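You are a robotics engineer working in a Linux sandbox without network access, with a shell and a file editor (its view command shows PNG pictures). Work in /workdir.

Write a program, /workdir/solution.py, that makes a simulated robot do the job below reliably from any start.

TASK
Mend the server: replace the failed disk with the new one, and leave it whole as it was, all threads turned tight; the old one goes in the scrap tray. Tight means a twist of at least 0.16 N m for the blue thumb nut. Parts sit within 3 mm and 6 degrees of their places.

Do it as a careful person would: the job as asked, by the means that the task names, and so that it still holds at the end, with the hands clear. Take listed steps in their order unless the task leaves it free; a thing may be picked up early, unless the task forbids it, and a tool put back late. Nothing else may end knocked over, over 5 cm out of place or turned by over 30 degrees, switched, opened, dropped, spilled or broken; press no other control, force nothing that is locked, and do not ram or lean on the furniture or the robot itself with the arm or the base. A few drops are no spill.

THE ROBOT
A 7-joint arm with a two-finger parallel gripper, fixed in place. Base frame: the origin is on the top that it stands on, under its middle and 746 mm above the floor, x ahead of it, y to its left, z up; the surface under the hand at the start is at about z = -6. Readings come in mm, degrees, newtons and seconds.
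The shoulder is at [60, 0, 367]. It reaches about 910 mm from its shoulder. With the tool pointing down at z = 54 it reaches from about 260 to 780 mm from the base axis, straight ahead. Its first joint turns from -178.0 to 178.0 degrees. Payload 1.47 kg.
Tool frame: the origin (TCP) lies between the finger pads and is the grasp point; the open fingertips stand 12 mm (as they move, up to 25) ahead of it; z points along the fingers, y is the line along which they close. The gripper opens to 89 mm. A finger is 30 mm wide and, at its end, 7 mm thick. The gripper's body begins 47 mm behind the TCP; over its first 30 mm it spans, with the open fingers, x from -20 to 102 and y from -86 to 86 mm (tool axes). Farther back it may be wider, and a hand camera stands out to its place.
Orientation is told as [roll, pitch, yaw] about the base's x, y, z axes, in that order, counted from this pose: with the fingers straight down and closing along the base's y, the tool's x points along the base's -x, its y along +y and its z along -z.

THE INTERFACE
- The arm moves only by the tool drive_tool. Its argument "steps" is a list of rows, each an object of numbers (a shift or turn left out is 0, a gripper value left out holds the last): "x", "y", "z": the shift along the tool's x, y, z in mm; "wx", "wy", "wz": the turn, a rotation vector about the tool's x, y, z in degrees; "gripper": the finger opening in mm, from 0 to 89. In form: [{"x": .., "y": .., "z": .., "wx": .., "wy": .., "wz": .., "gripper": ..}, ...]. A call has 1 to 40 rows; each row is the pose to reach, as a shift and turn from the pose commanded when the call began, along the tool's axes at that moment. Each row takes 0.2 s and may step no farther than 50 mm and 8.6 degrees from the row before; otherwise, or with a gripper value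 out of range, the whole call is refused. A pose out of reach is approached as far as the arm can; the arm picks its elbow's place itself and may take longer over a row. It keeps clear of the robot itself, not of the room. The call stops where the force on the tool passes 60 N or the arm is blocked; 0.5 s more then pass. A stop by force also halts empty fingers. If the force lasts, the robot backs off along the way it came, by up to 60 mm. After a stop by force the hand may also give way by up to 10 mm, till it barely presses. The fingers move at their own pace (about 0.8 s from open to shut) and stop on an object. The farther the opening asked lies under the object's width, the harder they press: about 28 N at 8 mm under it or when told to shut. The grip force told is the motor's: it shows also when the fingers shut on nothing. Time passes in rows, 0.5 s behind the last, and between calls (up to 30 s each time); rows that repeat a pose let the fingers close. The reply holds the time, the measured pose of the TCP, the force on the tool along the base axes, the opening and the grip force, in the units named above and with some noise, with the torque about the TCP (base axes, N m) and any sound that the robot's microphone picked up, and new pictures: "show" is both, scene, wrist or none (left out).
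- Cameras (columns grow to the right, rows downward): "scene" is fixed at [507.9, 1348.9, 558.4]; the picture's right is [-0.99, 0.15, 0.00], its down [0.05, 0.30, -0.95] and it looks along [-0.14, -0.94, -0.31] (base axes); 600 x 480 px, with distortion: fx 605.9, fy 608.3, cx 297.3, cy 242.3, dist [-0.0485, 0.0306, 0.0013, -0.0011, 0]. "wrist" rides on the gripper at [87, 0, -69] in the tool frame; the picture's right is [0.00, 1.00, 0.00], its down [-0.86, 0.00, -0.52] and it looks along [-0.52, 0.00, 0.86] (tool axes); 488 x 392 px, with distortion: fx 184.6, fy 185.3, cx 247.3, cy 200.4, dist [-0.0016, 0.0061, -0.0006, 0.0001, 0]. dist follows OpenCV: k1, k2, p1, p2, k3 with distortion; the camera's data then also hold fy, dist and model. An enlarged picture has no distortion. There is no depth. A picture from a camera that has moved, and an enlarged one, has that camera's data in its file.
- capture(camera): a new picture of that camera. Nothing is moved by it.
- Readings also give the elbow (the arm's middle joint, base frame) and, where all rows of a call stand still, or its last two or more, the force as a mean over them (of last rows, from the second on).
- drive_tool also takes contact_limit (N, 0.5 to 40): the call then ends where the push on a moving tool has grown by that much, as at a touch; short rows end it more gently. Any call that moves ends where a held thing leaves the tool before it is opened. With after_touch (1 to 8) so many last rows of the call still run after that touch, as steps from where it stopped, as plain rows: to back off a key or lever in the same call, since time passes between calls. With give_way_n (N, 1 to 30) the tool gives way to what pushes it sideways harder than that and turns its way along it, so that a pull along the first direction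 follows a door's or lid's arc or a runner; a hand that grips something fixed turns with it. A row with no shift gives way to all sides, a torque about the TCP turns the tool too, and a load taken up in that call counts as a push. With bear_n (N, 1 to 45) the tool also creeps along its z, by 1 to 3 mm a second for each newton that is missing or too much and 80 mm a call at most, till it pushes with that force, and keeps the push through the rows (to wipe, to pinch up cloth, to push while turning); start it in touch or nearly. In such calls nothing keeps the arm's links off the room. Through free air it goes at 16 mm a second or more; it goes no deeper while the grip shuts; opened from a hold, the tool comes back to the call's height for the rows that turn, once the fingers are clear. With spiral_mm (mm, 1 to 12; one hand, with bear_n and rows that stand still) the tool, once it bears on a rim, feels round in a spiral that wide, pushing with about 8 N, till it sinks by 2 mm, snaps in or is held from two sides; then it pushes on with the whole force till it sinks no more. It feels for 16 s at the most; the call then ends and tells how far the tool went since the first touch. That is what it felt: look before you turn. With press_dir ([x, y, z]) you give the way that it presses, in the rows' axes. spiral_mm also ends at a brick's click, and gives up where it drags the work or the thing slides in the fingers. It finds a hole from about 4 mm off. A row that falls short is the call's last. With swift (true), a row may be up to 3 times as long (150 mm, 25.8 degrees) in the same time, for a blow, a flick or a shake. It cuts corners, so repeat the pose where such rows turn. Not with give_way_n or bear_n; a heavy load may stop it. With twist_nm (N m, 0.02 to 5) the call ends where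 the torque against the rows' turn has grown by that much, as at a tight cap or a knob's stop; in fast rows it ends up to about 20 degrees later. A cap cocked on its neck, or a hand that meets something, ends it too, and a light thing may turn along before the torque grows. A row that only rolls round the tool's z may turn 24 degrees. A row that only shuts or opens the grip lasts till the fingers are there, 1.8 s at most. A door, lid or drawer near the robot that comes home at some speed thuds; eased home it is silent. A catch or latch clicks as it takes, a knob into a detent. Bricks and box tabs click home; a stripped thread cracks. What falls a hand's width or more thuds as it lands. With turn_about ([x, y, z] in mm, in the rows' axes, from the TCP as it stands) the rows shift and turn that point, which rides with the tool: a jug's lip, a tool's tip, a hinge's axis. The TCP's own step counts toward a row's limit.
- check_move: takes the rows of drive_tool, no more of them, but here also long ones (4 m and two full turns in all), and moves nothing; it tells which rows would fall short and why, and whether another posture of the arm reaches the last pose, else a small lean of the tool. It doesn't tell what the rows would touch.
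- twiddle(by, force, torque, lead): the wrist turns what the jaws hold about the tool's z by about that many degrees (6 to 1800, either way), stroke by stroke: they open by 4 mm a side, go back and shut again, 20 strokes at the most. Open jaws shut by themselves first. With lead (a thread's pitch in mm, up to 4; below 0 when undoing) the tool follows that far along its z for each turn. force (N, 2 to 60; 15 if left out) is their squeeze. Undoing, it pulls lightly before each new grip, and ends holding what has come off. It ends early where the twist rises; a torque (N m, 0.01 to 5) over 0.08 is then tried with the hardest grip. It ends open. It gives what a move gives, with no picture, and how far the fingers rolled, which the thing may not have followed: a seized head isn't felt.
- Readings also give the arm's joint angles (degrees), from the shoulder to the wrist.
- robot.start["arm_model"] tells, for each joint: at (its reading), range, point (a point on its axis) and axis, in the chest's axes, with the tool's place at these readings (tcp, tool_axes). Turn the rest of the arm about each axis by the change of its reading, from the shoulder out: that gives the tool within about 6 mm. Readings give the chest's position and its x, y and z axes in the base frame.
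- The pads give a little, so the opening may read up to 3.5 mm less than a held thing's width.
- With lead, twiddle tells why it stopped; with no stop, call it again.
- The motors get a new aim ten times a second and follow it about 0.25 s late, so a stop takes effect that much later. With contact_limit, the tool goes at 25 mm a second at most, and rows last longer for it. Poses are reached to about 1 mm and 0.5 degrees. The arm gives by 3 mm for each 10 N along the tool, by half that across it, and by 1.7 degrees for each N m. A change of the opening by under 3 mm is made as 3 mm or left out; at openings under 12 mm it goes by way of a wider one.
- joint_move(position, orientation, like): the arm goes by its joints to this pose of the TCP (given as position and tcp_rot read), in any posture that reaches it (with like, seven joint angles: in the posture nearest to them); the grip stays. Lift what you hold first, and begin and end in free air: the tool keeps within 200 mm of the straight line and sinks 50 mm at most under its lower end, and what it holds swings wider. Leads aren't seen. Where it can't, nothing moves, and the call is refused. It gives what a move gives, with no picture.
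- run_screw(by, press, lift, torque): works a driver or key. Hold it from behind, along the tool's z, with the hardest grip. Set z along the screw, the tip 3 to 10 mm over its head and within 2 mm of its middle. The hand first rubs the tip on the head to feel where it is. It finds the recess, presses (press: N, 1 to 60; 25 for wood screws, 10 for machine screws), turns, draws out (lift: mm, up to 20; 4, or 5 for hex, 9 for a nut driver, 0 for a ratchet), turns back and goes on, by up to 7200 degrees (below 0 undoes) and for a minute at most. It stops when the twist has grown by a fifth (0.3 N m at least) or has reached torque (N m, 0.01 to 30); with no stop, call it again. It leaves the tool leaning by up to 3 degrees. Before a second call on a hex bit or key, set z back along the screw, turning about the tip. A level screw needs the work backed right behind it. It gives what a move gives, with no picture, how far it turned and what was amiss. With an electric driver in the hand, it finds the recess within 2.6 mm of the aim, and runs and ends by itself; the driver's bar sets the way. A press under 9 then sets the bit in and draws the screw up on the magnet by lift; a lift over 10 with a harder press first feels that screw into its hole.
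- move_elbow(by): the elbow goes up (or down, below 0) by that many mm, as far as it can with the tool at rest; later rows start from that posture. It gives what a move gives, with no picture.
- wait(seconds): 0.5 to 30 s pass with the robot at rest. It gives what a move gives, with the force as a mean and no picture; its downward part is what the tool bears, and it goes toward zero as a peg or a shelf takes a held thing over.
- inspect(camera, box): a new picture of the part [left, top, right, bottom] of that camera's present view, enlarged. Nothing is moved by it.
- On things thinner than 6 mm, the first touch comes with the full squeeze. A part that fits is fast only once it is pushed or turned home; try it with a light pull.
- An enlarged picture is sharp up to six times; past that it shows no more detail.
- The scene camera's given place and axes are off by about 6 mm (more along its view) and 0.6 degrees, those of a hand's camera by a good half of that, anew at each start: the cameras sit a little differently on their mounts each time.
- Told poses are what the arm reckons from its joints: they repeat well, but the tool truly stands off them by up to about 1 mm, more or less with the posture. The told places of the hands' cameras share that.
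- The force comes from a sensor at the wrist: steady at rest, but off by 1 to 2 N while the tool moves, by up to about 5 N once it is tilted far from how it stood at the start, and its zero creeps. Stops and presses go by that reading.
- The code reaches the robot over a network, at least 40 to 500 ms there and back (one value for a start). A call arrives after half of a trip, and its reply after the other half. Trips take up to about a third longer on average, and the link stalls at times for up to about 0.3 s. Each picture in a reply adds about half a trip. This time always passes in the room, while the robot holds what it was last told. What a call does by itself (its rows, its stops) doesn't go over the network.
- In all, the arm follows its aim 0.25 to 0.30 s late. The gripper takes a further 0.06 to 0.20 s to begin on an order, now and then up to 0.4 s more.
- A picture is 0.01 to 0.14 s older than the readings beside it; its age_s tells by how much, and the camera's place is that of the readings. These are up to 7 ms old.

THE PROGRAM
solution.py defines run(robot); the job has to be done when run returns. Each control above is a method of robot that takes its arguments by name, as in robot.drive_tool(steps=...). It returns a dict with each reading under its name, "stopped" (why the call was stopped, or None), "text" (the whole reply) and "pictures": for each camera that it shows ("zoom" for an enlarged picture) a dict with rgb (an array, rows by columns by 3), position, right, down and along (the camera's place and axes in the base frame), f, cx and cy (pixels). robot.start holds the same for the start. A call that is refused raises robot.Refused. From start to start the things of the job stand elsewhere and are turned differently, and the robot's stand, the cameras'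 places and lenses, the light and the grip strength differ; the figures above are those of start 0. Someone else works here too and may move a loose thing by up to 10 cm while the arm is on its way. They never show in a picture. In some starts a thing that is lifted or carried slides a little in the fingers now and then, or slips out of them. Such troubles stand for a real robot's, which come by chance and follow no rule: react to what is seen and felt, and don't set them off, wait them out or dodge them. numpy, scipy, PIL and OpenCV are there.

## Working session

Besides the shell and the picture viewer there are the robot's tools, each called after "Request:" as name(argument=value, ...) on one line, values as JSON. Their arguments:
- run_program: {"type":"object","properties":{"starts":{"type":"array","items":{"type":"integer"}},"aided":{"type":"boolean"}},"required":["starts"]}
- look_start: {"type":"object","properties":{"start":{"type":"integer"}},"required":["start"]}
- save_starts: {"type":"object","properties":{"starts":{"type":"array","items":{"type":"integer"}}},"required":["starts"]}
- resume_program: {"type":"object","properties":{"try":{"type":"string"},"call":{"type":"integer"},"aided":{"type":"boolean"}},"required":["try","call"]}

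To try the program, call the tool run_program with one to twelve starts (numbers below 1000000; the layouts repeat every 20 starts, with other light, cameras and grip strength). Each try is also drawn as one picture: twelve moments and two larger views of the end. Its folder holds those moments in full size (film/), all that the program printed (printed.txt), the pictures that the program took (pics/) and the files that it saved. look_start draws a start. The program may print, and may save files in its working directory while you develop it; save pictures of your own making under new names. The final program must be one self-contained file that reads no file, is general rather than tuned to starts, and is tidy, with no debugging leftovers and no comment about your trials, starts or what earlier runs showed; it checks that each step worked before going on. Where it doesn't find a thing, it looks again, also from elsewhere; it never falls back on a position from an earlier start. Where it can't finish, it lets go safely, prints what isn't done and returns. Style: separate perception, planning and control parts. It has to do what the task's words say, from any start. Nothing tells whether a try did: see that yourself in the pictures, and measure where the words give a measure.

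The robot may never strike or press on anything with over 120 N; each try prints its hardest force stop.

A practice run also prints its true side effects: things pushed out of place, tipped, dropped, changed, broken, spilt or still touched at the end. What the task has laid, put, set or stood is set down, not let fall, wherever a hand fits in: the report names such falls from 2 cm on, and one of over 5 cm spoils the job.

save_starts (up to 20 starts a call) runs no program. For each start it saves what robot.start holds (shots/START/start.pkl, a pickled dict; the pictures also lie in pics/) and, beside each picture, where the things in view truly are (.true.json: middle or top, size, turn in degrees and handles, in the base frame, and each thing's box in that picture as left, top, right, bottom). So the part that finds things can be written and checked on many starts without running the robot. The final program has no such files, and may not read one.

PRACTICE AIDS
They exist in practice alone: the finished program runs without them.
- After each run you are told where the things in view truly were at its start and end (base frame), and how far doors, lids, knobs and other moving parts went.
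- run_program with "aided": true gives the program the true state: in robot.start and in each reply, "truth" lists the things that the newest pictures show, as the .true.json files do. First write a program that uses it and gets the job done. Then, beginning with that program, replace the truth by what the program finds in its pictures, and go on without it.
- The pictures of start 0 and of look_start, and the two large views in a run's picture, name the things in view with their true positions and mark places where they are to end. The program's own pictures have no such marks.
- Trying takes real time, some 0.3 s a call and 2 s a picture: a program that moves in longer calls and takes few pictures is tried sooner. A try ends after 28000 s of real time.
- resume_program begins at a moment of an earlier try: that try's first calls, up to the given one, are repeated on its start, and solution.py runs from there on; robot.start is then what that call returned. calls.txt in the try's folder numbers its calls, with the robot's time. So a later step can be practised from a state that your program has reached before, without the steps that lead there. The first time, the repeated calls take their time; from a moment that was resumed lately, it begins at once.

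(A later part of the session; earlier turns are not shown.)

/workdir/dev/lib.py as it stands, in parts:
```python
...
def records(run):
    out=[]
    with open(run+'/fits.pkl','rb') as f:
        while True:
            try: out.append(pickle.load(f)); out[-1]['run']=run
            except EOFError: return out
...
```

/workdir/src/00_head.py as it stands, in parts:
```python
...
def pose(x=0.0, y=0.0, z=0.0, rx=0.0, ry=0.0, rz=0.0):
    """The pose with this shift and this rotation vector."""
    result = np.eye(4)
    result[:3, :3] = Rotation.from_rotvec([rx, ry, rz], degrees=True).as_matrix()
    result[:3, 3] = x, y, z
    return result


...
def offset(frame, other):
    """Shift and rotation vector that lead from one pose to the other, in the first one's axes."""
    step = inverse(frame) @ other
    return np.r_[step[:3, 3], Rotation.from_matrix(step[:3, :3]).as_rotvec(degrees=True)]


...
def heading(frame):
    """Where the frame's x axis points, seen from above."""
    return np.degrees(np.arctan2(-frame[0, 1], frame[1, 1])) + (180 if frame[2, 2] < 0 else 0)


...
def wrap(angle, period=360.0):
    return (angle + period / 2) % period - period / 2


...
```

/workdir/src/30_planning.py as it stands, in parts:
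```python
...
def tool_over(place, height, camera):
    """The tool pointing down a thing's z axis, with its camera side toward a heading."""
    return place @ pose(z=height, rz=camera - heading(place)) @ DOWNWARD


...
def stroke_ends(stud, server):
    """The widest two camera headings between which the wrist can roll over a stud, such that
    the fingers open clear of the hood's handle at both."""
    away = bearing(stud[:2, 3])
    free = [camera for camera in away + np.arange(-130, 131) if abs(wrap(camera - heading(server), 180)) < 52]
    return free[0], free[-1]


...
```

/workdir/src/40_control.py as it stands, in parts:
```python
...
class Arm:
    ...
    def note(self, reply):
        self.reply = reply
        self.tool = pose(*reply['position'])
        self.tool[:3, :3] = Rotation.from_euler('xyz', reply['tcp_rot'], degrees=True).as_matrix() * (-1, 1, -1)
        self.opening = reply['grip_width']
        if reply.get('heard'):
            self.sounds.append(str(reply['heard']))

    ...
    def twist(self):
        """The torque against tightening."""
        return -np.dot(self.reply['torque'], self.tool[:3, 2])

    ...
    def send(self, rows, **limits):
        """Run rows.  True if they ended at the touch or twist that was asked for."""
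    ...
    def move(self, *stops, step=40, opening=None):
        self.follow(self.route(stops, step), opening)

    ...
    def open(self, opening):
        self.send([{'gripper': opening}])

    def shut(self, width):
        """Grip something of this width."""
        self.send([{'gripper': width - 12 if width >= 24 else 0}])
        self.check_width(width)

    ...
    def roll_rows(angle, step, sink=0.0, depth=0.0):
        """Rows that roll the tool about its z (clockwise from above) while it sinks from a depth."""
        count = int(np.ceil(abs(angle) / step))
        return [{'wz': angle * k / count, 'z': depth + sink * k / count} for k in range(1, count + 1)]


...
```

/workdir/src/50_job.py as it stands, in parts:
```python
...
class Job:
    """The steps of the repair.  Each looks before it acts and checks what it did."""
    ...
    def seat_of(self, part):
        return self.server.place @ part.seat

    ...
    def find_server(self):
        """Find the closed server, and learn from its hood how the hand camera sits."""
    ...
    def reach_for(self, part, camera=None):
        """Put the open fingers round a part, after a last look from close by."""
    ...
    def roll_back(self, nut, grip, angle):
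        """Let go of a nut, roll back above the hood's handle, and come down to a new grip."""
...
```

```bash
cd /workdir && cat src/50_job.py
```

```text
PITCH, THREAD_TURNS = 1.0, 6.0
TIGHT = 0.24                                 # N m: the twist asked for, with a margin
HEADROOM = 188                               # over the mat, above everything that stands on it


class Job:
    """The steps of the repair.  Each looks before it acts and checks what it did."""

    def __init__(self, robot):
        self.robot = robot
        self.arm = Arm(robot)
        self.cameras = Cameras(robot, self.arm)
        self.server = Thing('server', case_shape())
        self.mat = Thing('mat', mat_shape())
        self.tray = Thing('scrap tray', tray_shape())
        self.nuts = [Thing(f'{which} thumb nut', nut_shape(), Grip(26.5, 24.5, 33), pose(x, 0, NUT_SEAT), 12)
                     for which, x in zip(('first', 'second'), STUDS)]
        self.hood = Thing('hood', hood_shape(), Grip(90, 14, 32), pose(z=HOOD_SEAT), 14)
        self.fan = Thing('fan deck', fan_shape(), Grip(25, 48, 60), pose(z=FAN_SEAT), 28)
        self.bar = Thing('clamp bar', bar_shape(), Grip(25.8, 24, 36), pose(z=BAR_SEAT), 38)
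        self.old = Thing('failed disk', disk_shape('red', (1, 0, 0)), Grip(107, 70, 80), entry=70)
        self.new = Thing('new disk', disk_shape('deep green', (0, 1, 0)), Grip(107, 70, 80), entry=70)
        self.good, self.clutter = [], []
        self.held, self.hold = None, None    # the part in the hand, and its pose in the tool's frame
        self.turns = {nut: 0.0 for nut in self.nuts}     # how far each nut has been undone

    # ---- What is where ----

    def things(self):
        everything = [self.server, self.tray, self.hood, self.fan, self.bar, self.old, self.new]
        return [thing for thing in everything + self.nuts + self.good if thing.place is not None]

    def level(self):
        """The height of the mat's top."""
        known = [thing.place[2, 3] for thing in (self.mat, self.server) if thing.place is not None]
        return known[0] if known else 0.0

    def seat_of(self, part):
        return self.server.place @ part.seat

    def note_server(self, place):
        """The server stands here, and its mounted parts have gone along."""
        for part in [self.hood, self.fan, self.bar, self.old, self.new] + self.nuts + self.good:
            if part.mounted:
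                part.place = place @ part.seat
        self.server.place = place

    def view_of(self, shape, place, margin):
        """A picture of the space around a shape's edges."""
        if self.held:
            self.held.place = self.arm.tool @ self.hold
        points = carry(place, shape.edges[:, :3])
        points = np.vstack([points + (x, y, 0) for x, y in product((-margin, margin), repeat=2)])
        return self.cameras.wrist(points, [(thing.shape, thing.place) for thing in self.things()])

    def sight(self, thing, slack=RESTING, radius=8):
        """Look for a thing near its place, from where the hand is.  True if it is there."""
        if thing is self.server and self.hood.mounted:
            shape, shift = self.hood.shape, self.hood.seat
        else:
            shape, shift = thing.shape, np.eye(4)
        guess = thing.place @ shift
        fit = locate(self.view_of(shape, guess, radius), shape, guess, slack, radius)
        if fit.support >= FOUND and thing is self.server:
            self.note_server(fit.pose @ inverse(shift))
        elif fit.support >= FOUND:
            thing.place = fit.pose
        return fit.support >= FOUND

    def blocks(self, but):
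        """The boxes that all other things take up, in the mat's frame."""
        return ([extent(*thing.shape.bounds(), inverse(self.mat.place) @ thing.place)
                 for thing in self.things() if thing is not but]
                + [(point - (5, 5, 0), point + (5, 5, 100)) for point in self.clutter])

    def camera_for(self, thing):
        """The camera's heading for looking at a thing and gripping it."""
        if thing in (self.hood, self.fan, self.bar):
            return heading(thing.place)
        if thing.shape.period:
            return outward(thing.place)
        cameras = heading(self.server.place) + np.array([0, 30, -30, 60, -60, 90, -90])
        if thing.mounted:
            return cameras[0]
        tools = [inverse(self.mat.place) @ tool_over(thing.place, thing.grip.height, camera) for camera in cameras]
        room = [clearance(hand_boxes(tool, thing.grip.opening), self.blocks(thing))[0] for tool in tools]
        return cameras[np.argmax(np.minimum(room, 10))]

    def find(self, thing):
        """Go over a thing and measure its place; look further if it has been moved."""
        if thing.mounted:
            self.find(self.server)
        for _ in range(3):
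            top = extent(*thing.shape.bounds(), thing.place)[1][2]
            height = max(top + 85, self.ceiling()) - thing.place[2, 3]
            opening = thing.grip.opening if thing.grip and not self.held else None
            self.travel(tool_over(upright(thing.place), height, self.camera_for(thing)), opening)
            if self.sight(thing):
                return
            self.hunt(thing)
        raise Trouble(f'the {thing.name} cannot be made out')

    def hunt(self, thing):
        """Search for a thing that is not where it was, from higher up and from three sides."""
        if thing is self.server and self.hood.mounted:
            shape, shift = self.hood.shape, self.hood.seat
        else:
            shape, shift = thing.shape, np.eye(4)
        guess = pose(*thing.place[:2, 3], self.level(), rz=heading(thing.place))
        for turn in (0, 70, -70):
            self.travel(lookout(guess[:3, 3], self.ceiling() - self.level() + 90, self.camera_for(thing) + turn))
            view = self.view_of(shape, guess @ shift, 120)
            fit = locate(view, shape, guess @ shift, RESTING, 120, 90)
            if fit.support >= FOUND:
                if thing is self.server:
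                    self.note_server(fit.pose @ inverse(shift))
                else:
                    thing.place, thing.mounted = fit.pose, False
                return
        raise Trouble(f'the {thing.name} is not to be seen')

    # ---- Getting to know the bench ----

    def vantage_points(self):
        """Where to look for the server: where the scene camera suggests, then all round."""
        for guess in spot_server(self.cameras.scene())[:2]:
            yield guess[:3, 3]
        first = bearing(self.robot.start['position'])
        for turn in (0, 25, -25):
            yield carry(pose(rz=first + turn), (450, 0, 0))

    def find_server(self):
        """Find the closed server, and learn from its hood how the hand camera sits."""
        for point in self.vantage_points():
            self.travel(lookout(point, 340, bearing(point)), opening=89)
            for guess in spot_server(self.cameras.wrist())[:2]:
                fit = locate_hood(self.view_of(self.hood.shape, guess @ self.hood.seat, 25), guess)
                if fit.support >= FOUND:
                    return self.calibrate_on(fit.pose)
        raise Trouble('the server is not to be seen')

    def calibrate_on(self, hood):
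        views, places = [], []
        away = bearing(hood[:2, 3])
        for camera, tilt, height in ((away - 95, 20, 185), (away - 5, 0, 160), (away + 85, 0, 160),
                                     (outward(hood), 30, 230)):
            self.travel(tool_over(upright(hood), height, camera) @ pose(ry=tilt))
            views.append(self.view_of(self.hood.shape, hood, 18))
            fit = locate_hood(views[-1], upright(hood) @ inverse(self.hood.seat))
            if fit.support < FOUND:
                raise Trouble('the hood was lost from sight')
            places.append(fit.pose)
        mount, hood, left = calibrate(views, self.hood.shape, places)
        if left > 0.3:
            raise Trouble('the views of the hood disagree')
        self.cameras.mount = mount
        self.note_server(pose(*carry(hood, (0, 0, NUT_SEAT - HOOD_SEAT)), rz=outward(hood)) @ pose(z=-NUT_SEAT))

    def survey(self):
        """Find the mat, the scrap tray and the new disk."""
        server = self.server.place
        for turn in (0, 60, -60):
            self.travel(lookout(carry(server, (-70, 0, 0)), 314, heading(server) + turn), opening=89)
            view = self.view_of(self.mat.shape, server, 120)
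            for thing, radius, turning in ((self.mat, 120, 6), (self.tray, 360, 40), (self.new, 300, 6)):
                if thing.place is None:
                    fit = locate(view, thing.shape, server, RESTING, radius, turning)
                    if fit.support >= 0.5:
                        thing.place = upright(fit.pose)
            if all(thing.place is not None for thing in (self.mat, self.tray, self.new)):
                self.mat.place[2, 3] = server[2, 3]
                beside = apron(self.mat.place)
                self.clutter = beside[clutter(view, carry(self.mat.place, beside))]
                return
        raise Trouble('the mat, the scrap tray or the new disk is not to be seen')

    # ---- Handling ----

    def ceiling(self):
        """The TCP's height at which the hand and its load pass over everything."""
        return self.level() + HEADROOM + (max(self.hold[2, 3], 24) if self.held else 24)

    def travel(self, target, opening=None):
        """Go to a pose by way of free air."""
        here, ceiling = self.arm.aim, self.ceiling()
        step = offset(here, target)
        if abs(step).max() < 1 and (opening is None or abs(opening - self.arm.opening) < 3):
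            return
        stops = [target]
        if np.hypot(*(target - here)[:2, 3]) > 10 or np.linalg.norm(step[3:]) > 10:
            if here[2, 3] < ceiling - 3:
                self.arm.move(raised(here, ceiling - here[2, 3]), step=30)
            if target[2, 3] < ceiling - 3:
                stops.insert(0, raised(target, ceiling - target[2, 3]))
        self.arm.move(*stops, step=30 if self.held else 45, opening=opening)

    def reach_for(self, part, camera=None):
        """Put the open fingers round a part, after a last look from close by."""
        for _ in range(3):
            self.find(part)
            way = self.camera_for(part) if camera is None else camera
            above = part.shape.bounds()[1][2] + fingertip(part.grip.opening)
            self.travel(tool_over(part.place, above + 35, way))
            if self.sight(part):
                self.arm.move(tool_over(part.place, above + 8, way))
                self.arm.trim()
                if self.arm.feel(tool_over(part.place, part.grip.height, way), 5, step=3):
                    raise Trouble(f'the fingers met something on their way to the {part.name}')
                return
        raise Trouble(f'the {part.name} does not stay in its place')

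    def grasp(self, part):
        self.arm.shut(part.grip.width)
        if not part.shape.period:
            part.place = part.place @ pose(rz=heading(self.arm.tool) - heading(part.place))
        self.held, self.hold = part, inverse(self.arm.tool) @ part.place

    def lift(self, limit=10):
        """Draw the held part straight up, out of whatever guides it."""
        part = self.held
        clear = self.level() + (STUD_TOP + 12 if part.mounted else 40) - (self.arm.tool @ self.hold)[2, 3]
        start = self.arm.aim
        if self.arm.feel(start @ pose(z=-10), limit, step=2.5) or self.arm.feel(start @ pose(z=-max(clear, 20)), 10):
            raise Trouble(f'the {part.name} is stuck')
        self.check_hold()
        part.mounted = False

    def check_hold(self):
        """See that the part is still in the hand, and how it sits there now."""
        part = self.held
        self.arm.check_width(part.grip.width)
        view = self.view_of(part.shape, self.arm.tool @ self.hold, 6)
        tool = self.cameras.tool_of(view)
        fit = locate_held(view, part.shape, tool @ self.hold, tool)
        if fit.support < 0.55:
            raise Trouble(f'the {part.name} cannot be made out in the hand')
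        part.place, self.hold = fit.pose, inverse(tool) @ fit.pose

    def pick_up(self, part, limit=10):
        if self.held is not part:
            self.reach_for(part)
            self.grasp(part)
            self.lift(limit)

    def tool_for(self, place):
        """The tool's pose that brings the held part to a place."""
        return place @ inverse(self.hold)

    def let_go(self):
        """Open the fingers and draw them up, clear of the part."""
        part, self.held = self.held, None
        part.place = self.arm.tool @ self.hold
        self.arm.open(part.grip.opening)
        self.arm.feel(self.arm.aim @ pose(z=-25), 8)
        self.arm.move(self.arm.aim @ pose(z=-35))

    def park(self):
        """Set the held part down on a free piece of the mat."""
        part = self.held
        spot = parking_place(part, heading(self.server.place), self.mat.place, self.blocks(part))
        self.travel(self.tool_for(raised(spot, 45)))
        self.check_hold()
        if self.arm.feel(self.tool_for(raised(spot, 5)), 5):
            raise Trouble(f'something is in the way of the {part.name}')
        if not self.arm.feel(self.tool_for(raised(spot, -10)), 4, step=1.5):
            raise Trouble(f'the {part.name} did not meet the mat')
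        self.let_go()
        part.place = upright(part.place)
        if not self.sight(part):
            self.find(part)

    def lower_into(self, seat, rest=0.0):
        """Lower the held part onto its studs or into its slot, till it rests this far over its seat."""
        part, arm = self.held, self.arm

        def height():
            return offset(seat, arm.tool @ self.hold)[2]

        clear = self.level() + STUD_TOP + 15 - seat[2, 3]
        self.travel(self.tool_for(seat @ pose(z=clear)))
        self.check_hold()
        arm.move(self.tool_for(seat @ pose(z=clear - 8)))
        for x, y in ((0, 0), (0, 0), (1.5, 0), (-1.5, 0), (0, 1.5), (0, -1.5), (3, 0), (-3, 0)):
            aim = seat @ pose(x, y)
            if arm.feel(self.tool_for(aim @ pose(z=part.entry + 4)), 6):
                raise Trouble(f'the {part.name} met something over its seat')
            arm.trim(0.3)
            if not arm.feel(self.tool_for(aim @ pose(z=max(part.entry - 8, rest + 1))), 4, step=1.2) \
                    or height() < part.entry - 3:
                break
            arm.feel(arm.aim @ pose(z=-6), 8)
            self.check_hold()
        else:
            raise Trouble(f'the {part.name} does not find its guides')
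        if height() > rest + 12:
            arm.feel(self.tool_for(seat @ pose(z=rest + 6)), 8, step=4)
        for limit in (5, 10):
            arm.feel(arm.aim @ pose(z=height() - rest + 5), limit, step=1.5)
            if height() < rest + 1.5:
                return
        raise Trouble(f'the {part.name} jams {height() - rest:.0f} mm short of its seat')

    def check_seated(self, part):
        """See that a part sits in its place."""
        if not self.sight(part, LOOSE):
            raise Trouble(f'the {part.name} is not to be seen in its place')
        miss = offset(self.seat_of(part), part.place)
        if np.linalg.norm(miss[:3]) > 2.5 or np.linalg.norm(miss[3:]) > 3:
            raise Trouble(f'the {part.name} does not sit in its place')
        part.mounted = True

    def take_off(self, part):
        self.pick_up(part)
        self.park()

    def put_back(self, part):
        self.find(self.server)
        self.pick_up(part)
        self.lower_into(self.seat_of(part))
        self.let_go()
        self.check_seated(part)

    # ---- The thumb nuts ----

    def roll_back(self, nut, grip, angle):
        """Let go of a nut, roll back above the hood's handle, and come down to a new grip."""
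        arm = self.arm
        rise = max(0.0, 38 - offset(self.seat_of(nut), arm.aim)[2])
        rows = [{'gripper': nut.grip.opening}, {'z': -rise}] + arm.roll_rows(angle, 24, depth=-rise)
        x, y, z = offset(arm.aim, grip)[:3].tolist()
        arm.send(rows + [{'x': x, 'y': y, 'z': -rise, 'wz': angle}, {'x': x, 'y': y, 'z': z, 'wz': angle}])
        arm.aim = grip
        arm.trim(0.7)

    def unscrew(self, nut):
        arm = self.arm
        first, last = stroke_ends(self.seat_of(nut), self.server.place)
        stroke = (last - first) / 360
        self.reach_for(nut, first)
        stud = nut.place @ pose(z=-offset(self.seat_of(nut), nut.place)[2])
        while nut.mounted:
            arm.send([{'gripper': 13}] + arm.roll_rows(first - last, 24, -PITCH * stroke))
            arm.check_width(nut.grip.width)
            self.turns[nut] += stroke
            nut.place = stud @ pose(z=PITCH * min(self.turns[nut], THREAD_TURNS))
            if self.turns[nut] > THREAD_TURNS + 0.2 and not arm.feel(arm.aim @ pose(z=-4), 3.5, step=0.5):
                nut.place = nut.place @ pose(z=4)
                break
            if self.turns[nut] > 2 * THREAD_TURNS:
                self.turns[nut] = THREAD_TURNS
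                raise Trouble(f'the {nut.name} does not come off')
            self.roll_back(nut, tool_over(nut.place, nut.grip.height, first), last - first)
        self.grasp(nut)
        self.lift()
        self.park()

    def find_stud(self, nut):
        """The nut's seat, measured on its stud."""
        self.find(self.server)
        shape, seat = stud_shape(), self.seat_of(nut)
        self.travel(tool_over(seat, 70, outward(seat)) @ pose(-25))
        view = self.view_of(shape, seat @ pose(z=-NUT_SEAT), 12)
        view.screens = []
        fit = locate(view, shape, seat @ pose(z=-NUT_SEAT), (2, 2, 0.05, 0.01, 0.01, 0.01), 3)
        if fit.support < 0.55:
            raise Trouble(f'the stud of the {nut.name} cannot be made out')
        return fit.pose @ pose(z=NUT_SEAT, rz=outward(seat) - heading(fit.pose))

    def screw_on(self, nut):
        arm = self.arm
        if not nut.mounted:
            stud = self.find_stud(nut)
            self.pick_up(nut)
            self.lower_into(stud, rest=PITCH * THREAD_TURNS)
            self.let_go()
            nut.mounted, self.turns[nut] = True, THREAD_TURNS
            nut.seat = pose(*offset(self.server.place, stud)[:2], NUT_SEAT)
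        stud = self.seat_of(nut)
        first, last = stroke_ends(stud, self.server.place)
        stroke = (last - first) / 360

        def grip():
            return tool_over(stud, nut.grip.height + PITCH * max(self.turns[nut], 0), last)

        nut.place = stud @ pose(z=PITCH * max(self.turns[nut], 0))
        self.travel(grip() @ pose(z=-45))
        if not self.sight(nut):
            raise Trouble(f'the {nut.name} is not on its stud')
        arm.move(grip() @ pose(z=-16))
        arm.trim()
        if arm.feel(grip(), 5, step=3):
            raise Trouble(f'the fingers met something on their way to the {nut.name}')
        while self.turns[nut] > -THREAD_TURNS:
            arm.shut(nut.grip.width)
            snug = arm.send(arm.roll_rows(last - first, 12, PITCH * stroke), twist_nm=0.12)
            self.turns[nut] -= (last - first - wrap(heading(arm.tool) - first - 120) - 120) / 360
            self.roll_back(nut, grip(), wrap(heading(arm.aim) - last + 120) - 120)
            if snug and self.tighten(nut):
                break
            if snug:
                self.roll_back(nut, grip(), wrap(heading(arm.aim) - last + 120) - 120)
        else:
            raise Trouble(f'the {nut.name} does not get tight')
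        arm.open(nut.grip.opening)
        arm.move(arm.aim @ pose(z=-45))
        nut.place = stud
        if not self.sight(nut, (0.3, 0.3, 3, 0.3, 0.3, 0.1), 2) or offset(stud, nut.place)[2] > 2:
            raise Trouble(f'the {nut.name} is not down on the hood')

    def tighten(self, nut):
        """Turn a snug nut on in small steps.  True once the twist measured is enough."""
        arm = self.arm
        idle = []
        for _ in range(3):
            arm.note(self.robot.wait(seconds=0.5))
            idle.append(arm.twist())
        arm.shut(nut.grip.width)
        enough = 0
        for _ in range(18):
            arm.send([{'wz': 1.5 if enough else 5}])
            enough = enough + 1 if arm.twist() - np.mean(idle) >= TIGHT else 0
            if enough == 2:
                return True
        return False

    # ---- The disks ----

    def find_failed_disk(self):
        self.find(self.server)
        slots = failed_slots(self.view_of(self.server.shape, self.server.place, 5), self.server.place)
        if len(slots) != 1:
            raise Trouble(f'{len(slots)} disks are marked as failed')
        self.good = [Thing('good disk', disk_shape('grey'), seat=pose(x, 0, DISK_SEAT)) for x in SLOTS if x != slots[0]]
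        self.old.seat = self.new.seat = pose(slots[0], 0, DISK_SEAT)
        self.old.mounted = True
        self.note_server(self.server.place)

    def scrap(self):
        """Pull the failed disk and lay it flat in the tray."""
        arm = self.arm
        self.find(self.tray)
        if self.old.mounted:
            self.pick_up(self.old, limit=40)
            self.new.seat = self.old.seat @ pose(rz=180 * round(offset(self.server.place, self.old.place)[5] / 180))
        self.pick_up(self.old)
        for last_tilt, side in product((8, 20, 30), (-1, 1) if np.hypot(*self.tray.place[:2, 3]) > 500 else (1, -1)):
            path = tipping_path(self.tray.place, self.hold, side, last_tilt)
            if arm.reaches([raised(path[0], 190), path[0], path[len(path) // 2], path[-1]]):
                break
        else:
            raise Trouble('the scrap tray is out of reach')
        self.travel(raised(path[0], 120))
        self.check_hold()
        if not self.sight(self.tray):
            raise Trouble('the scrap tray has been moved')
        path = tipping_path(self.tray.place, self.hold, side, last_tilt)
        arm.move(raised(path[0], 60), step=20)
        if arm.feel(raised(path[0], 6), 5) or not arm.feel(raised(path[0], -10), 2.5, step=1.5):
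            raise Trouble("the failed disk did not meet the tray's floor")
        if arm.follow(path[3:], contact_limit=18):
            raise Trouble('the failed disk does not lie back')
        self.held = None
        arm.open(76)
        arm.feel(raised(arm.aim, 40), 6)
        toward = pose(rz=heading(arm.tool) - heading(self.tray.place))
        self.old.place = self.tray.place @ toward @ pose(-side * DISK_HEIGHT / 2, 0, 7.5, ry=side * 90)
        self.find(self.tray)
        if not self.sight(self.old, LOOSE, 14):
            print('The failed disk was laid in the tray, but cannot be made out there.')

    def fit_new_disk(self):
        arm = self.arm
        self.find(self.server)
        self.pick_up(self.new)
        seat = self.seat_of(self.new)
        arm.sounds.clear()
        self.lower_into(seat, rest=1.4)
        idle = arm.push()
        for _ in range(14):
            if arm.sounds or arm.push() - idle > 44:
                break
            arm.send([{'z': 1.5}])
        arm.move(arm.tool)
        self.let_go()
        self.check_seated(self.new)

    # ---- The whole job ----

    def free_hand(self):
        """Get the hand into free air, and set down a cover or nut that is still in it."""
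        arm, part = self.arm, self.held
        arm.note(self.robot.wait(seconds=0.5))
        if part and (part.mounted or not arm.holds(part.grip.width)):
            self.held = None
        if not self.held:
            arm.open(min(arm.opening + 8, 89))
        arm.feel(arm.aim @ pose(z=-30), 10)
        if self.held and part not in (self.old, self.new):
            self.park()

    def attempt(self, step, *arguments):
        """Do a step, and try again after a trouble.  True once it is done."""
        for _ in range(5):
            if self.goes_well(step, *arguments):
                return True
            any(self.goes_well(self.free_hand) for _ in range(3))
        return False

    def goes_well(self, step, *arguments):
        try:
            step(*arguments)
        except (Trouble, self.robot.Refused) as trouble:
            print(f'Trouble: {trouble}.')
            return False
        return True

    def withdraw(self):
        self.arm.move(raised(self.arm.aim, max(self.ceiling() + 80 - self.arm.aim[2, 3], 0)))

    def steps(self):
        covers = [self.hood, self.fan, self.bar]
        return ([('find the server', self.find_server), ('look over the bench', self.survey)]
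                + [(f'undo the {nut.name}', self.unscrew, nut) for nut in self.nuts]
                + [(f'take off the {part.name}', self.take_off, part) for part in covers]
                + [('find the failed disk', self.find_failed_disk), ('scrap the failed disk', self.scrap),
                   ('fit the new disk', self.fit_new_disk)]
                + [(f'put back the {part.name}', self.put_back, part) for part in covers[::-1]]
                + [(f'tighten the {nut.name}', self.screw_on, nut) for nut in self.nuts[::-1]])


def run(robot):
    job = Job(robot)
    steps = job.steps()
    while steps and job.attempt(*steps[0][1:]):
        steps.pop(0)
    job.goes_well(job.withdraw)
    print('Not done: ' + '; '.join(step[0] for step in steps) + '.' if steps else 'The server is mended.')
```

```bash
cd /workdir && cat dev/debug.py dev/build.sh dev/ed.py dev/lib.py dev/show.py dev/tight.py dev/x1.py; ls runs
```

```text
# ---------------------------------------------------------------- dev only
import pickle as _pk, time as _tm, traceback as _tb
np.set_printoptions(suppress=True, precision=2, linewidth=200)
_G = dict(job=None, n=0, depth=0, rec=[])
def _log(*a):
    j=_G['job']; t=j.arm.reply['time_s'] if j else 0
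    with open('log.txt','a') as f: print(f'{t:7.1f}',*a,file=f)
def _rel(p):
    j=_G['job']; c=j.server.place if j and j.server.place is not None else np.eye(4)
    q=inverse(c)@p; return np.r_[q[:3,3].round(1),wrap(heading(q)).round(1),lean(q).round(1)]
def _wrap(cls,name,after=None,before=None):
    f=getattr(cls,name)
    def g(self,*a,**k):
        if before: before(self,*a,**k)
        try: r=f(self,*a,**k)
        except Exception as e:
            if after: after(self,repr(e),*a,**k)
            raise
        if after: after(self,r,*a,**k)
        return r
    setattr(cls,name,g)
def _sent(s,r,rows,**k):
    q=s.reply; _log('    send',len(rows),{a:round(float(b),1) for a,b in rows[-1].items() if abs(b)>.3},k or '','->',_rel(s.tool),'F',q['force'],'Tz',q['torque'][2],'g',q['grip_width'],'j',*[round(a) for a in q['joint angles']],(q['stopped'] or '').replace('stopped in row','STOP').replace('the force on the tool changed by as much as was asked','touch').replace('the torque grew by the amount asked','twist').split(';')[0][:70],q.get('heard',''))
_wrap(Arm,'send',_sent)
_wrap(Job,'__init__',lambda s,r,*a:_G.update(job=s))
for _n in [n for n in vars(Job) if not n.startswith('_') and n not in('things','level','seat_of','note_server','view_of','camera_for','ceiling','tool_for','steps','attempt','travel','roll_back','vantage_points','landmark','parts','holds','blocks','goes_well')]:
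    _wrap(Job,_n,lambda s,r,*a,_n=_n,**k:_log(' !!',_n,r) if isinstance(r,str) else None,lambda s,*a,_n=_n,**k:_log(' >',_n,*[x.name for x in a if isinstance(x,Thing)]))
def _reach(self,path):
    t=self.robot.check_move(steps=self.rows(path)); _log('check',{k:v for k,v in t.items() if k!='truth'}); return _reach0(self,path)
_reach0=Arm.reaches; Arm.reaches=_reach
def _enl(self,camera,box):
    r=self.robot.inspect(camera=camera,box=[int(e) for e in box]); p=r['pictures']['zoom']; _G['n']+=1; _G['truth']=r.get('truth')
    cv2.imwrite(f"v{_G['n']:03d}.png",p['rgb'][:,:,::-1]); p=dict(p); p['n']=_G['n']; return p
Cameras.enlarge=_enl
def _vi(s,r,picture,*a,**k): s.meta={a:b for a,b in picture.items() if a!='rgb'}
_wrap(View,'__init__',_vi)
def _name(shape):
    j=_G['job']
    for t in [j.server,j.mat,j.tray,j.hood,j.fan,j.bar,j.old,j.new]+j.nuts+j.good:
        if t.shape is shape: return t.name
    return 'hood' if shape.aliases else 'stud'
def _fitlog(fn):
    f=globals()[fn]
    def g(view,*a,**k):
        _G['depth']+=1; t=_tm.time()
        try: r=f(view,*a,**k)
        finally: _G['depth']-=1
        if not _G['depth']:
            nm=_name(a[0]) if isinstance(a[0],Shape) else 'hood'; rest=a[1:] if isinstance(a[0],Shape) else a
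            _log('   ',fn,f"v{view.meta['n']:03d}",nm,'sup %.2f'%r.support,'at',_rel(r.pose),'d',offset(rest[0],r.pose),'%.1fs'%(_tm.time()-t))
            rec=dict(fn=fn,meta=view.meta,camera=view.camera,name=nm,args=rest,kw=k,pose=r.pose,support=r.support,server=_G['job'].server.place,held=getattr(_G['job'].held,'name',None),truth=_G.get('truth'),
                screens=[(s.solids,p) for s,p in view.screens if s is not a[0]])
            with open('fits.pkl','ab') as o: _pk.dump(rec,o)
        return r
    globals()[fn]=g
for _n in ('refine','locate','locate_hood','locate_held','locate_among'):
    if _n in globals(): _fitlog(_n)
_cal=calibrate
def calibrate(*a):
    r=_cal(*a); _log('calibrate',offset(np.eye(4),r[0]),offset(np.eye(4),upright(r[1])),lean(r[1]),r[2]); return r
_run=run
def run(robot):
    try: _run(robot)
    except Exception: _log(_tb.format_exc()); print(_tb.format_exc()[-600:])
    _log('end'); print('t',_G['job'].arm.reply['time_s'])
#!/bin/bash
# build.sh [final] ; extra dev files may follow "dev"
cd /workdir
if [ "$1" = final ]; then cat src/*.py > solution.py; else cat src/*.py dev/debug.py "${@:2}" > solution.py; fi
python3 -c "import solution" && wc -l solution.py
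def edit(p,*pairs):
    s=open(p).read()
    for t in pairs:
        assert t[0] in s,t[0]
        if len(t)==2: s=s.replace(*t)
        else:
            i=s.index(t[0]); j=s.index(t[1],i); s=s[:i]+t[2]+s[j:]
    open(p,'w').write(s)
H,S,P,L,C,J=['/workdir/src/'+n+'.py' for n in ('00_head','10_shapes','20_perception','30_planning','40_control','50_job')]
import glob,pickle,sys,time
for _f in sorted(glob.glob('/workdir/src/[0-3]*.py')): exec(compile(open(_f).read(),_f,'exec'))
np.set_printoptions(suppress=True,precision=2,linewidth=170)
def load(f,mount=np.eye(4)):
    d=pickle.load(open(f,'rb')); T=np.eye(4); T[:3,:3]=d['R']; T[:3,3]=d['p']
    v=View(d['pic'],mount,[(hand_shape(d['grip']),T)]); v.tool=T; v.raw=d['pic']['rgb']; v.truth=d.get('truth'); return v
def draw(v,items,k=2,gamma=0.7):
    im=(255*(v.raw[:,:,::-1]/255.)**gamma).astype('u1'); im=cv2.resize(im,None,fx=k,fy=k,interpolation=cv2.INTER_CUBIC)
    for shape,place in items:
        e=v.visible_edges(shape,place)
        if not len(e): continue
        px,n,s=v.trace(e,place); m=match_edges(v,e,place,0.6); err=misfit(v,m,inverse(v.camera)@place)
        for p,q,w,r in zip(px,n,m.weights,err):
            t=q[::-1]*(1,-1)*1.5; a=((p-t+.5)*k-.5)*16; b=((p+t+.5)*k-.5)*16
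            cv2.line(im,tuple(a.astype(int)),tuple(b.astype(int)),(0,255,0) if w>0 and abs(r)<.45 else (0,0,255),1,cv2.LINE_AA,4)
    return im
def sheet(ims,n,f='/workdir/pics/a.png'):
    h=max(i.shape[0] for i in ims); w=max(i.shape[1] for i in ims)
    ims=[cv2.copyMakeBorder(i,0,h-i.shape[0],0,w-i.shape[1],0) for i in ims]
    while len(ims)%n: ims.append(0*ims[0])
    cv2.imwrite(f,np.vstack([np.hstack(ims[i:i+n]) for i in range(0,len(ims),n)]))
_add=Shape.add
def _add2(self,points,along,inward,change):
    self.groups=getattr(self,'groups',[])+[(len(self.edges),len(self.edges)+len(points))]; _add(self,points,along,inward,change)
Shape.add=_add2
def groups(v,shape,place,reach=1.0):
    for a,b in shape.groups:
        e=shape.edges[a:b].copy(); mid=e[:,:3].mean(0); r=np.linalg.norm(e[0,:3]-mid)
        if not e[:,6:9].any():
            lo,hi=shape.bounds(); e[:,6:9]=unit(((lo+hi)/2-e[:,:3])*(1,1,0))
        e=e[v.shows(shape,place,e[:,:3])]
        if len(e)<3: continue
        m=match_edges(v,e,place,reach); err=misfit(v,m,inverse(v.camera)@place); ok=m.weights>0
        print('     ',mid.round(1),'r%.1f'%r,len(e),'found %.2f'%ok.mean(),'outward %.2f +- %.2f'%(np.median(err[ok]),err[ok].std()) if ok.any() else '')
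def records(run):
    out=[]
    with open(run+'/fits.pkl','rb') as f:
        while True:
            try: out.append(pickle.load(f)); out[-1]['run']=run
            except EOFError: return out
SH={'server':case_shape,'mat':mat_shape,'scrap tray':tray_shape,'hood':hood_shape,'fan deck':fan_shape,'clamp bar':bar_shape,'failed disk':lambda:disk_shape('red',(1,0,0)),'new disk':lambda:disk_shape('deep green',(0,1,0)),'good disk':lambda:disk_shape('grey'),'stud':stud_shape,'first thumb nut':nut_shape,'second thumb nut':nut_shape}
def rview(r):
    rgb=cv2.imread(f"{r['run']}/v{r['meta']['n']:03d}.png")[:,:,::-1]; v=View(dict(r['meta'],rgb=rgb)); v.camera=r['camera']; v.raw=rgb
    for s,p in r['screens']:
        sh=Shape(); sh.solids=s; v.screens.append((sh,p))
    return v
def label(im,t): cv2.putText(im,t,(4,18),0,0.6,(0,0,0),3,cv2.LINE_AA); cv2.putText(im,t,(4,18),0,0.6,(0,255,255),1,cv2.LINE_AA); return im
# show.py ncols run:n,n,n run:n ...
exec(open('/workdir/dev/lib.py').read())
nc=int(sys.argv[1]); ims=[]
for a in sys.argv[2:]:
    run,ns=a.split(':'); run='runs/'+run; R=records(run)
    for n in map(int,ns.split(',')):
        rs=[r for r in R if r['meta']['n']==n]
        if not rs:
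            ims.append(label(cv2.resize(cv2.imread(f'{run}/v{n:03d}.png'),None,fx=min(1.5,3.9/nc),fy=min(1.5,3.9/nc)),f'{run[5:]} v{n}')); continue
        best={}
        for r in rs:
            if r['name'] not in best or r['support']>best[r['name']]['support']: best[r['name']]=r
        im=None
        v=rview(rs[-1]); im=draw(v,[(SH[r['name']](),r['pose']) for r in best.values()],min(1.5,3.9/nc))
        ims.append(label(im,f"{run[5:]} v{n} "+' '.join(f"{r['name'][:6]} {r['support']:.2f}" for r in best.values())))
sheet(ims,nc)
import sys,re,glob
for run in sorted(glob.glob(f'runs/{sys.argv[1]}*')):
    on=False
    for l in open(run+'/log.txt'):
        if '> tighten' in l: on=True; print('\n',run[5:],end=': ')
        elif on and 'send' in l:
            m=re.search(r"Tz (\S+)",l); print(m.group(1),end=' ')
            if 'crack' in l: print('CRACK',end=' ')
            if "'gripper': 33" in l or 'send 1 ' not in l: on=False
print()
def run(robot):
    job=Job(robot); arm=job.arm
    def J(): return [round(a) for a in arm.reply['joint angles']], [round(a) for a in arm.reply['elbow']]
    p=pose(296,-342,0); away=bearing(p[:2,3]-(60,0))
    def reset(cam):
        t=tool_over(p,330,cam); job.travel(t); t0=arm.reply['time_s']
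        arm.note(robot.joint_move(position=arm.reply['position'],orientation=arm.reply['tcp_rot'],like=[float(away),0,0,110,0,70,float(away-cam)]))
        print('reset',J(),arm.reply['time_s']-t0,offset(arm.aim,arm.tool),arm.reply['text'][:60]); arm.aim=arm.tool
        arm.send([{'z':0}]); print('  hold',offset(arm.aim,arm.tool))
    for k,(a,b,step) in enumerate(((-78,132,24),(-78,132,24),(-78,110,24),(-78,132,12),(-105,105,24))):
        if k: reset(away+a)
        job.travel(tool_over(p,230,away+a)); print('range',a,b,step,J())
        for i in range(8):
            arm.send(arm.roll_rows(a-b,step)); j=J()
            arm.send([{'z':-10}]+arm.roll_rows(b-a,24,depth=-10)+[{'wz':b-a}])
            if i%2: print('  ',j,J())
002_start1
003_start1
004_start1
005_start1
006_start1
007_start1
008_start1
009_start1
010_start1
011_start1
012_start1
013_start1
014_start2
014_start4
014_start5
015_start5
016_start2
016_start4
017_start0
017_start3
017_start4
017_start6
017_start7
017_start8
018_start7
```

```bash
cd /workdir && ls runs/017_start4 | grep -v '^v[0-9]' ; python3 - <<'E'
exec(open('/workdir/dev/lib.py').read())
R=records('runs/017_start4')
for t in R[3]['truth']: print(t)
print([t for t in R[-1]['truth'] if 'nut' in str(t)])
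E
python3 dev/tight.py 017
```

```text
calls.txt
film
film.png
fits.pkl
log.txt
pics
printed.txt
solution.py
{'name': 'silver hood', 'centre': [401.0, -303.0, 128.0], 'size': [148.0, 86.0, 81.0], 'yaw': -59.0, 'tilt': 0, 'foot_top_z': [87.0, 168.0]}
{'name': 'new disk', 'centre': [462.0, -442.0, 57.0], 'size': [7.0, 70.0, 108.0], 'yaw': -59.0, 'tilt': 0, 'foot_top_z': [3.0, 111.0]}
{'name': 'blue thumb nut', 'centre': [371.0, -254.0, 159.0], 'size': [25.0, 25.0, 14.0], 'yaw': -59.0, 'tilt': 0, 'foot_top_z': [152.0, 166.0]}
{'name': 'blue thumb nut', 'centre': [431.0, -353.0, 159.0], 'size': [25.0, 25.0, 14.0], 'yaw': -59.0, 'tilt': 0, 'foot_top_z': [152.0, 166.0]}
{'name': 'scrap tray', 'top': [525.0, -526.0, 7.0], 'size': [98.0, 132.0], 'yaw': -59.0}
{'name': 'server case', 'centre': [401.0, -303.0, 83.0], 'size': [148.0, 86.0, 160.0], 'yaw': -59.0, 'tilt': 0, 'foot_top_z': [3.0, 163.0]}
{'name': 'small green work tray', 'centre': [410.0, -298.0, 14.0], 'size': [660.0, 280.0, 34.0], 'yaw': -59.0, 'tilt': 0, 'foot_top_z': [-3.0, 31.0]}
{'name': 'server leaflet', 'centre': [638.0, -137.0, 130.0], 'size': [420.0, 193.0, 265.0], 'yaw': -53.0, 'tilt': 0, 'foot_top_z': [-3.0, 262.0]}
{'name': 'scrap tray', 'centre': [525.0, -526.0, 18.0], 'size': [106.0, 140.0, 30.0], 'yaw': -59.0, 'tilt': 0, 'foot_top_z': [3.0, 33.0]}
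[{'name': 'blue thumb nut', 'centre': [372.0, -254.0, 159.0], 'size': [25.0, 25.0, 14.0], 'yaw': -136.0, 'tilt': 0, 'foot_top_z': [152.0, 166.0]}, {'name': 'blue thumb nut', 'centre': [432.0, -354.0, 159.0], 'size': [25.0, 25.0, 14.0], 'yaw': 12.0, 'tilt': 0, 'foot_top_z': [152.0, 166.0]}]

 017_start0: -0.01 0.08 0.11 0.14 0.12 0.15 0.2 0.22 0.18 0.35 0.25 -0.01 
 017_start0: 0.01 0.07 0.1 0.04 0.1 0.09 0.12 0.13 0.05 0.01 0.14 0.05 -0.02 0.05 0.2 0.34 0.12 0.22 0.42 0.0 
 017_start0: 0.05 0.47 0.4 -0.01 
 017_start4: 0.02 0.1 0.11 0.13 0.15 0.18 0.2 0.22 0.25 0.29 0.18 0.14 0.39 0.38 -0.02 
 017_start4: 0.04 0.04 0.07 0.07 0.09 0.08 0.13 0.15 0.16 0.21 0.22 0.28 0.26 0.02 
 017_start8: -0.05 0.11 0.12 0.15 0.16 0.14 0.17 0.19 0.2 0.26 0.24 0.19 0.24 0.18 0.26 0.1 0.09 0.23 0.24 -0.01 
 017_start8: 0.05 0.38 0.49 0.0 
 017_start8: -0.05 0.2 0.31 0.25 -0.01 
```

```bash
cd /workdir && cat > dev/x2.py <<'E'
def run(robot):
    job=Job(robot); arm=job.arm
    job.find_server()
    st=dict(y=None,acc=0.0)
    def yaw(nut):
        ts=[t for t in arm.reply.get('truth',[]) if 'nut' in t['name']]
        t=min(ts,key=lambda t:np.linalg.norm(np.array(t['centre'][:2])-nut.place[:2,3]))
        if st['y'] is not None: st['acc']-=wrap(t['yaw']-st['y'])
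        st['y']=t['yaw']; return int(st['acc'])
    def out(*a):
        with open('x.txt','a') as f: print(*a,end=' ',file=f)
    def rec(nut): out(f"{yaw(nut)}:{arm.twist():.2f}"+(str(arm.reply.get('heard')) if arm.reply.get('heard') else '')+('S' if arm.reply['stopped'] else ''))
    for k,nut in enumerate(job.nuts):
        st.update(y=None,acc=0.0)
        first,last=stroke_ends(job.seat_of(nut),job.server.place)
        job.reach_for(nut,heading(job.server.place)); 
        out('\nnut',k,'z',offset(job.seat_of(nut),nut.place)[2].round(2)); rec(nut)
        grip=tool_over(nut.place,nut.grip.height,heading(job.server.place))
        def regrip(): job.roll_back(nut,grip,wrap(heading(arm.aim)-heading(grip))); rec(nut); arm.shut(24.5); rec(nut)
        arm.shut(24.5); out('\n loosen')
        for i in range(14): arm.send([{'wz':-6}]); rec(nut)
        if k==0:
            for lim,step in ((0.25,3),(0.25,1.5),(0.3,3),(0.25,6),(0.25,12)):
                out('\n twist',lim,step); regrip()
                for i in range(8):
                    s=arm.send(arm.roll_rows(min(120,40*step),step),twist_nm=lim); rec(nut)
                    if s: break
                    if abs(wrap(heading(arm.aim)-heading(grip)))>70: regrip()
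                out('back'); regrip(); arm.send(arm.roll_rows(-90,12)); rec(nut)
            out('\n strip')
            for j in range(4):
                regrip()
                for i in range(12): arm.send([{'wz':8}]); rec(nut)
                out('\n')
        else:
            for tq in (0.2,0.25):
                regrip()
                r=robot.twiddle(by=1000,torque=tq,lead=1,force=28); arm.note(r); arm.aim=arm.tool
                out('\n twiddle',tq,r['text'][:400].replace('\n',' | ')); rec(nut)
                if tq==0.2:
                    regrip(); out('\n loosen')
                    for i in range(14): arm.send([{'wz':-6}]); rec(nut)
        arm.open(33); arm.move(arm.aim@pose(z=-60))
E
dev/build.sh dev dev/x2.py
```

```text
1508 solution.py
```

Request:
run_program(starts=[3,4,8], aided=true)

```text
start 3: the program ran to its end; ended at 335 s after 183 calls; force stops 0; side effects: none; picture: runs/019_start3/film.png
truly, at the start (base frame, mm): silver hood middle [488.0, -177.0, 127.0], turned 175.0 degrees; new disk middle [341.0, -144.0, 57.0], turned 175.0 degrees; blue thumb nut middle [546.0, -183.0, 159.0], turned 175.0 degrees; blue thumb nut middle [430.0, -172.0, 159.0], turned 175.0 degrees; scrap tray top [235.0, -144.0, 7.0], turned 175.0 degrees; server case middle [488.0, -177.0, 83.0], turned 175.0 degrees
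truly, at the end (base frame, mm): silver hood middle [488.0, -178.0, 127.0], turned 175.0 degrees; new disk middle [341.0, -144.0, 57.0], turned 175.0 degrees; blue thumb nut middle [546.0, -183.0, 159.0], turned 105.0 degrees; blue thumb nut middle [431.0, -172.0, 159.0], turned 65.0 degrees; scrap tray top [235.0, -144.0, 7.0], turned 175.0 degrees; server case middle [488.0, -177.0, 83.0], turned 174.0 degrees; small green work tray middle [487.0, -187.0, 14.0], turned 175.0 degrees; server leaflet middle [493.0, -486.0, 130.0], turned 178.0 degrees; scrap tray middle [235.0, -144.0, 18.0], turned 175.0 degrees

start 4: the program ran to its end; ended at 310 s after 184 calls; force stops 0; side effects: none; picture: runs/019_start4/film.png
truly, at the start (base frame, mm): silver hood middle [401.0, -303.0, 128.0], turned -59.0 degrees; new disk middle [462.0, -442.0, 57.0], turned -59.0 degrees; blue thumb nut middle [371.0, -254.0, 159.0], turned -59.0 degrees; blue thumb nut middle [431.0, -353.0, 159.0], turned -59.0 degrees; scrap tray top [525.0, -526.0, 7.0], turned -59.0 degrees; server case middle [401.0, -303.0, 83.0], turned -59.0 degrees; small green work tray middle [410.0, -298.0, 14.0], turned -59.0 degrees
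truly, at the end (base frame, mm): silver hood middle [402.0, -304.0, 127.0], turned -59.0 degrees; new disk middle [462.0, -442.0, 57.0], turned -59.0 degrees; blue thumb nut middle [372.0, -254.0, 159.0], turned -154.0 degrees; blue thumb nut middle [432.0, -353.0, 159.0], turned -131.0 degrees; scrap tray top [525.0, -527.0, 7.0], turned -59.0 degrees; server case middle [402.0, -304.0, 83.0], turned -59.0 degrees; small green work tray middle [410.0, -298.0, 14.0], turned -59.0 degrees; scrap tray middle [525.0, -527.0, 18.0], turned -59.0 degrees; server leaflet middle [638.0, -137.0, 130.0], turned -53.0 degrees

start 8: the program ran to its end; ended at 298 s after 182 calls; force stops 0; side effects: none; picture: runs/019_start8/film.png
truly, at the start (base frame, mm): silver hood middle [436.0, -275.0, 127.0], turned -59.0 degrees; new disk middle [495.0, -414.0, 56.0], turned -59.0 degrees; blue thumb nut middle [406.0, -225.0, 158.0], turned -59.0 degrees; blue thumb nut middle [465.0, -325.0, 158.0], turned -59.0 degrees; scrap tray top [557.0, -499.0, 6.0], turned -59.0 degrees; server case middle [436.0, -275.0, 82.0], turned -59.0 degrees; small green work tray middle [444.0, -270.0, 13.0], turned -59.0 degrees; scrap tray middle [557.0, -499.0, 17.0], turned -59.0 degrees; server leaflet middle [654.0, -43.0, 129.0], turned -61.0 degrees
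truly, at the end (base frame, mm): silver hood middle [436.0, -275.0, 126.0], turned -60.0 degrees; new disk middle [495.0, -414.0, 56.0], turned -59.0 degrees; blue thumb nut middle [407.0, -225.0, 158.0], turned -162.0 degrees; blue thumb nut middle [465.0, -325.0, 158.0], turned -115.0 degrees; scrap tray top [557.0, -499.0, 6.0], turned -59.0 degrees; server case middle [436.0, -275.0, 82.0], turned -60.0 degrees; small green work tray middle [444.0, -270.0, 13.0], turned -59.0 degrees; scrap tray middle [557.0, -499.0, 17.0], turned -59.0 degrees; server leaflet middle [654.0, -43.0, 129.0], turned -61.0 degrees
```

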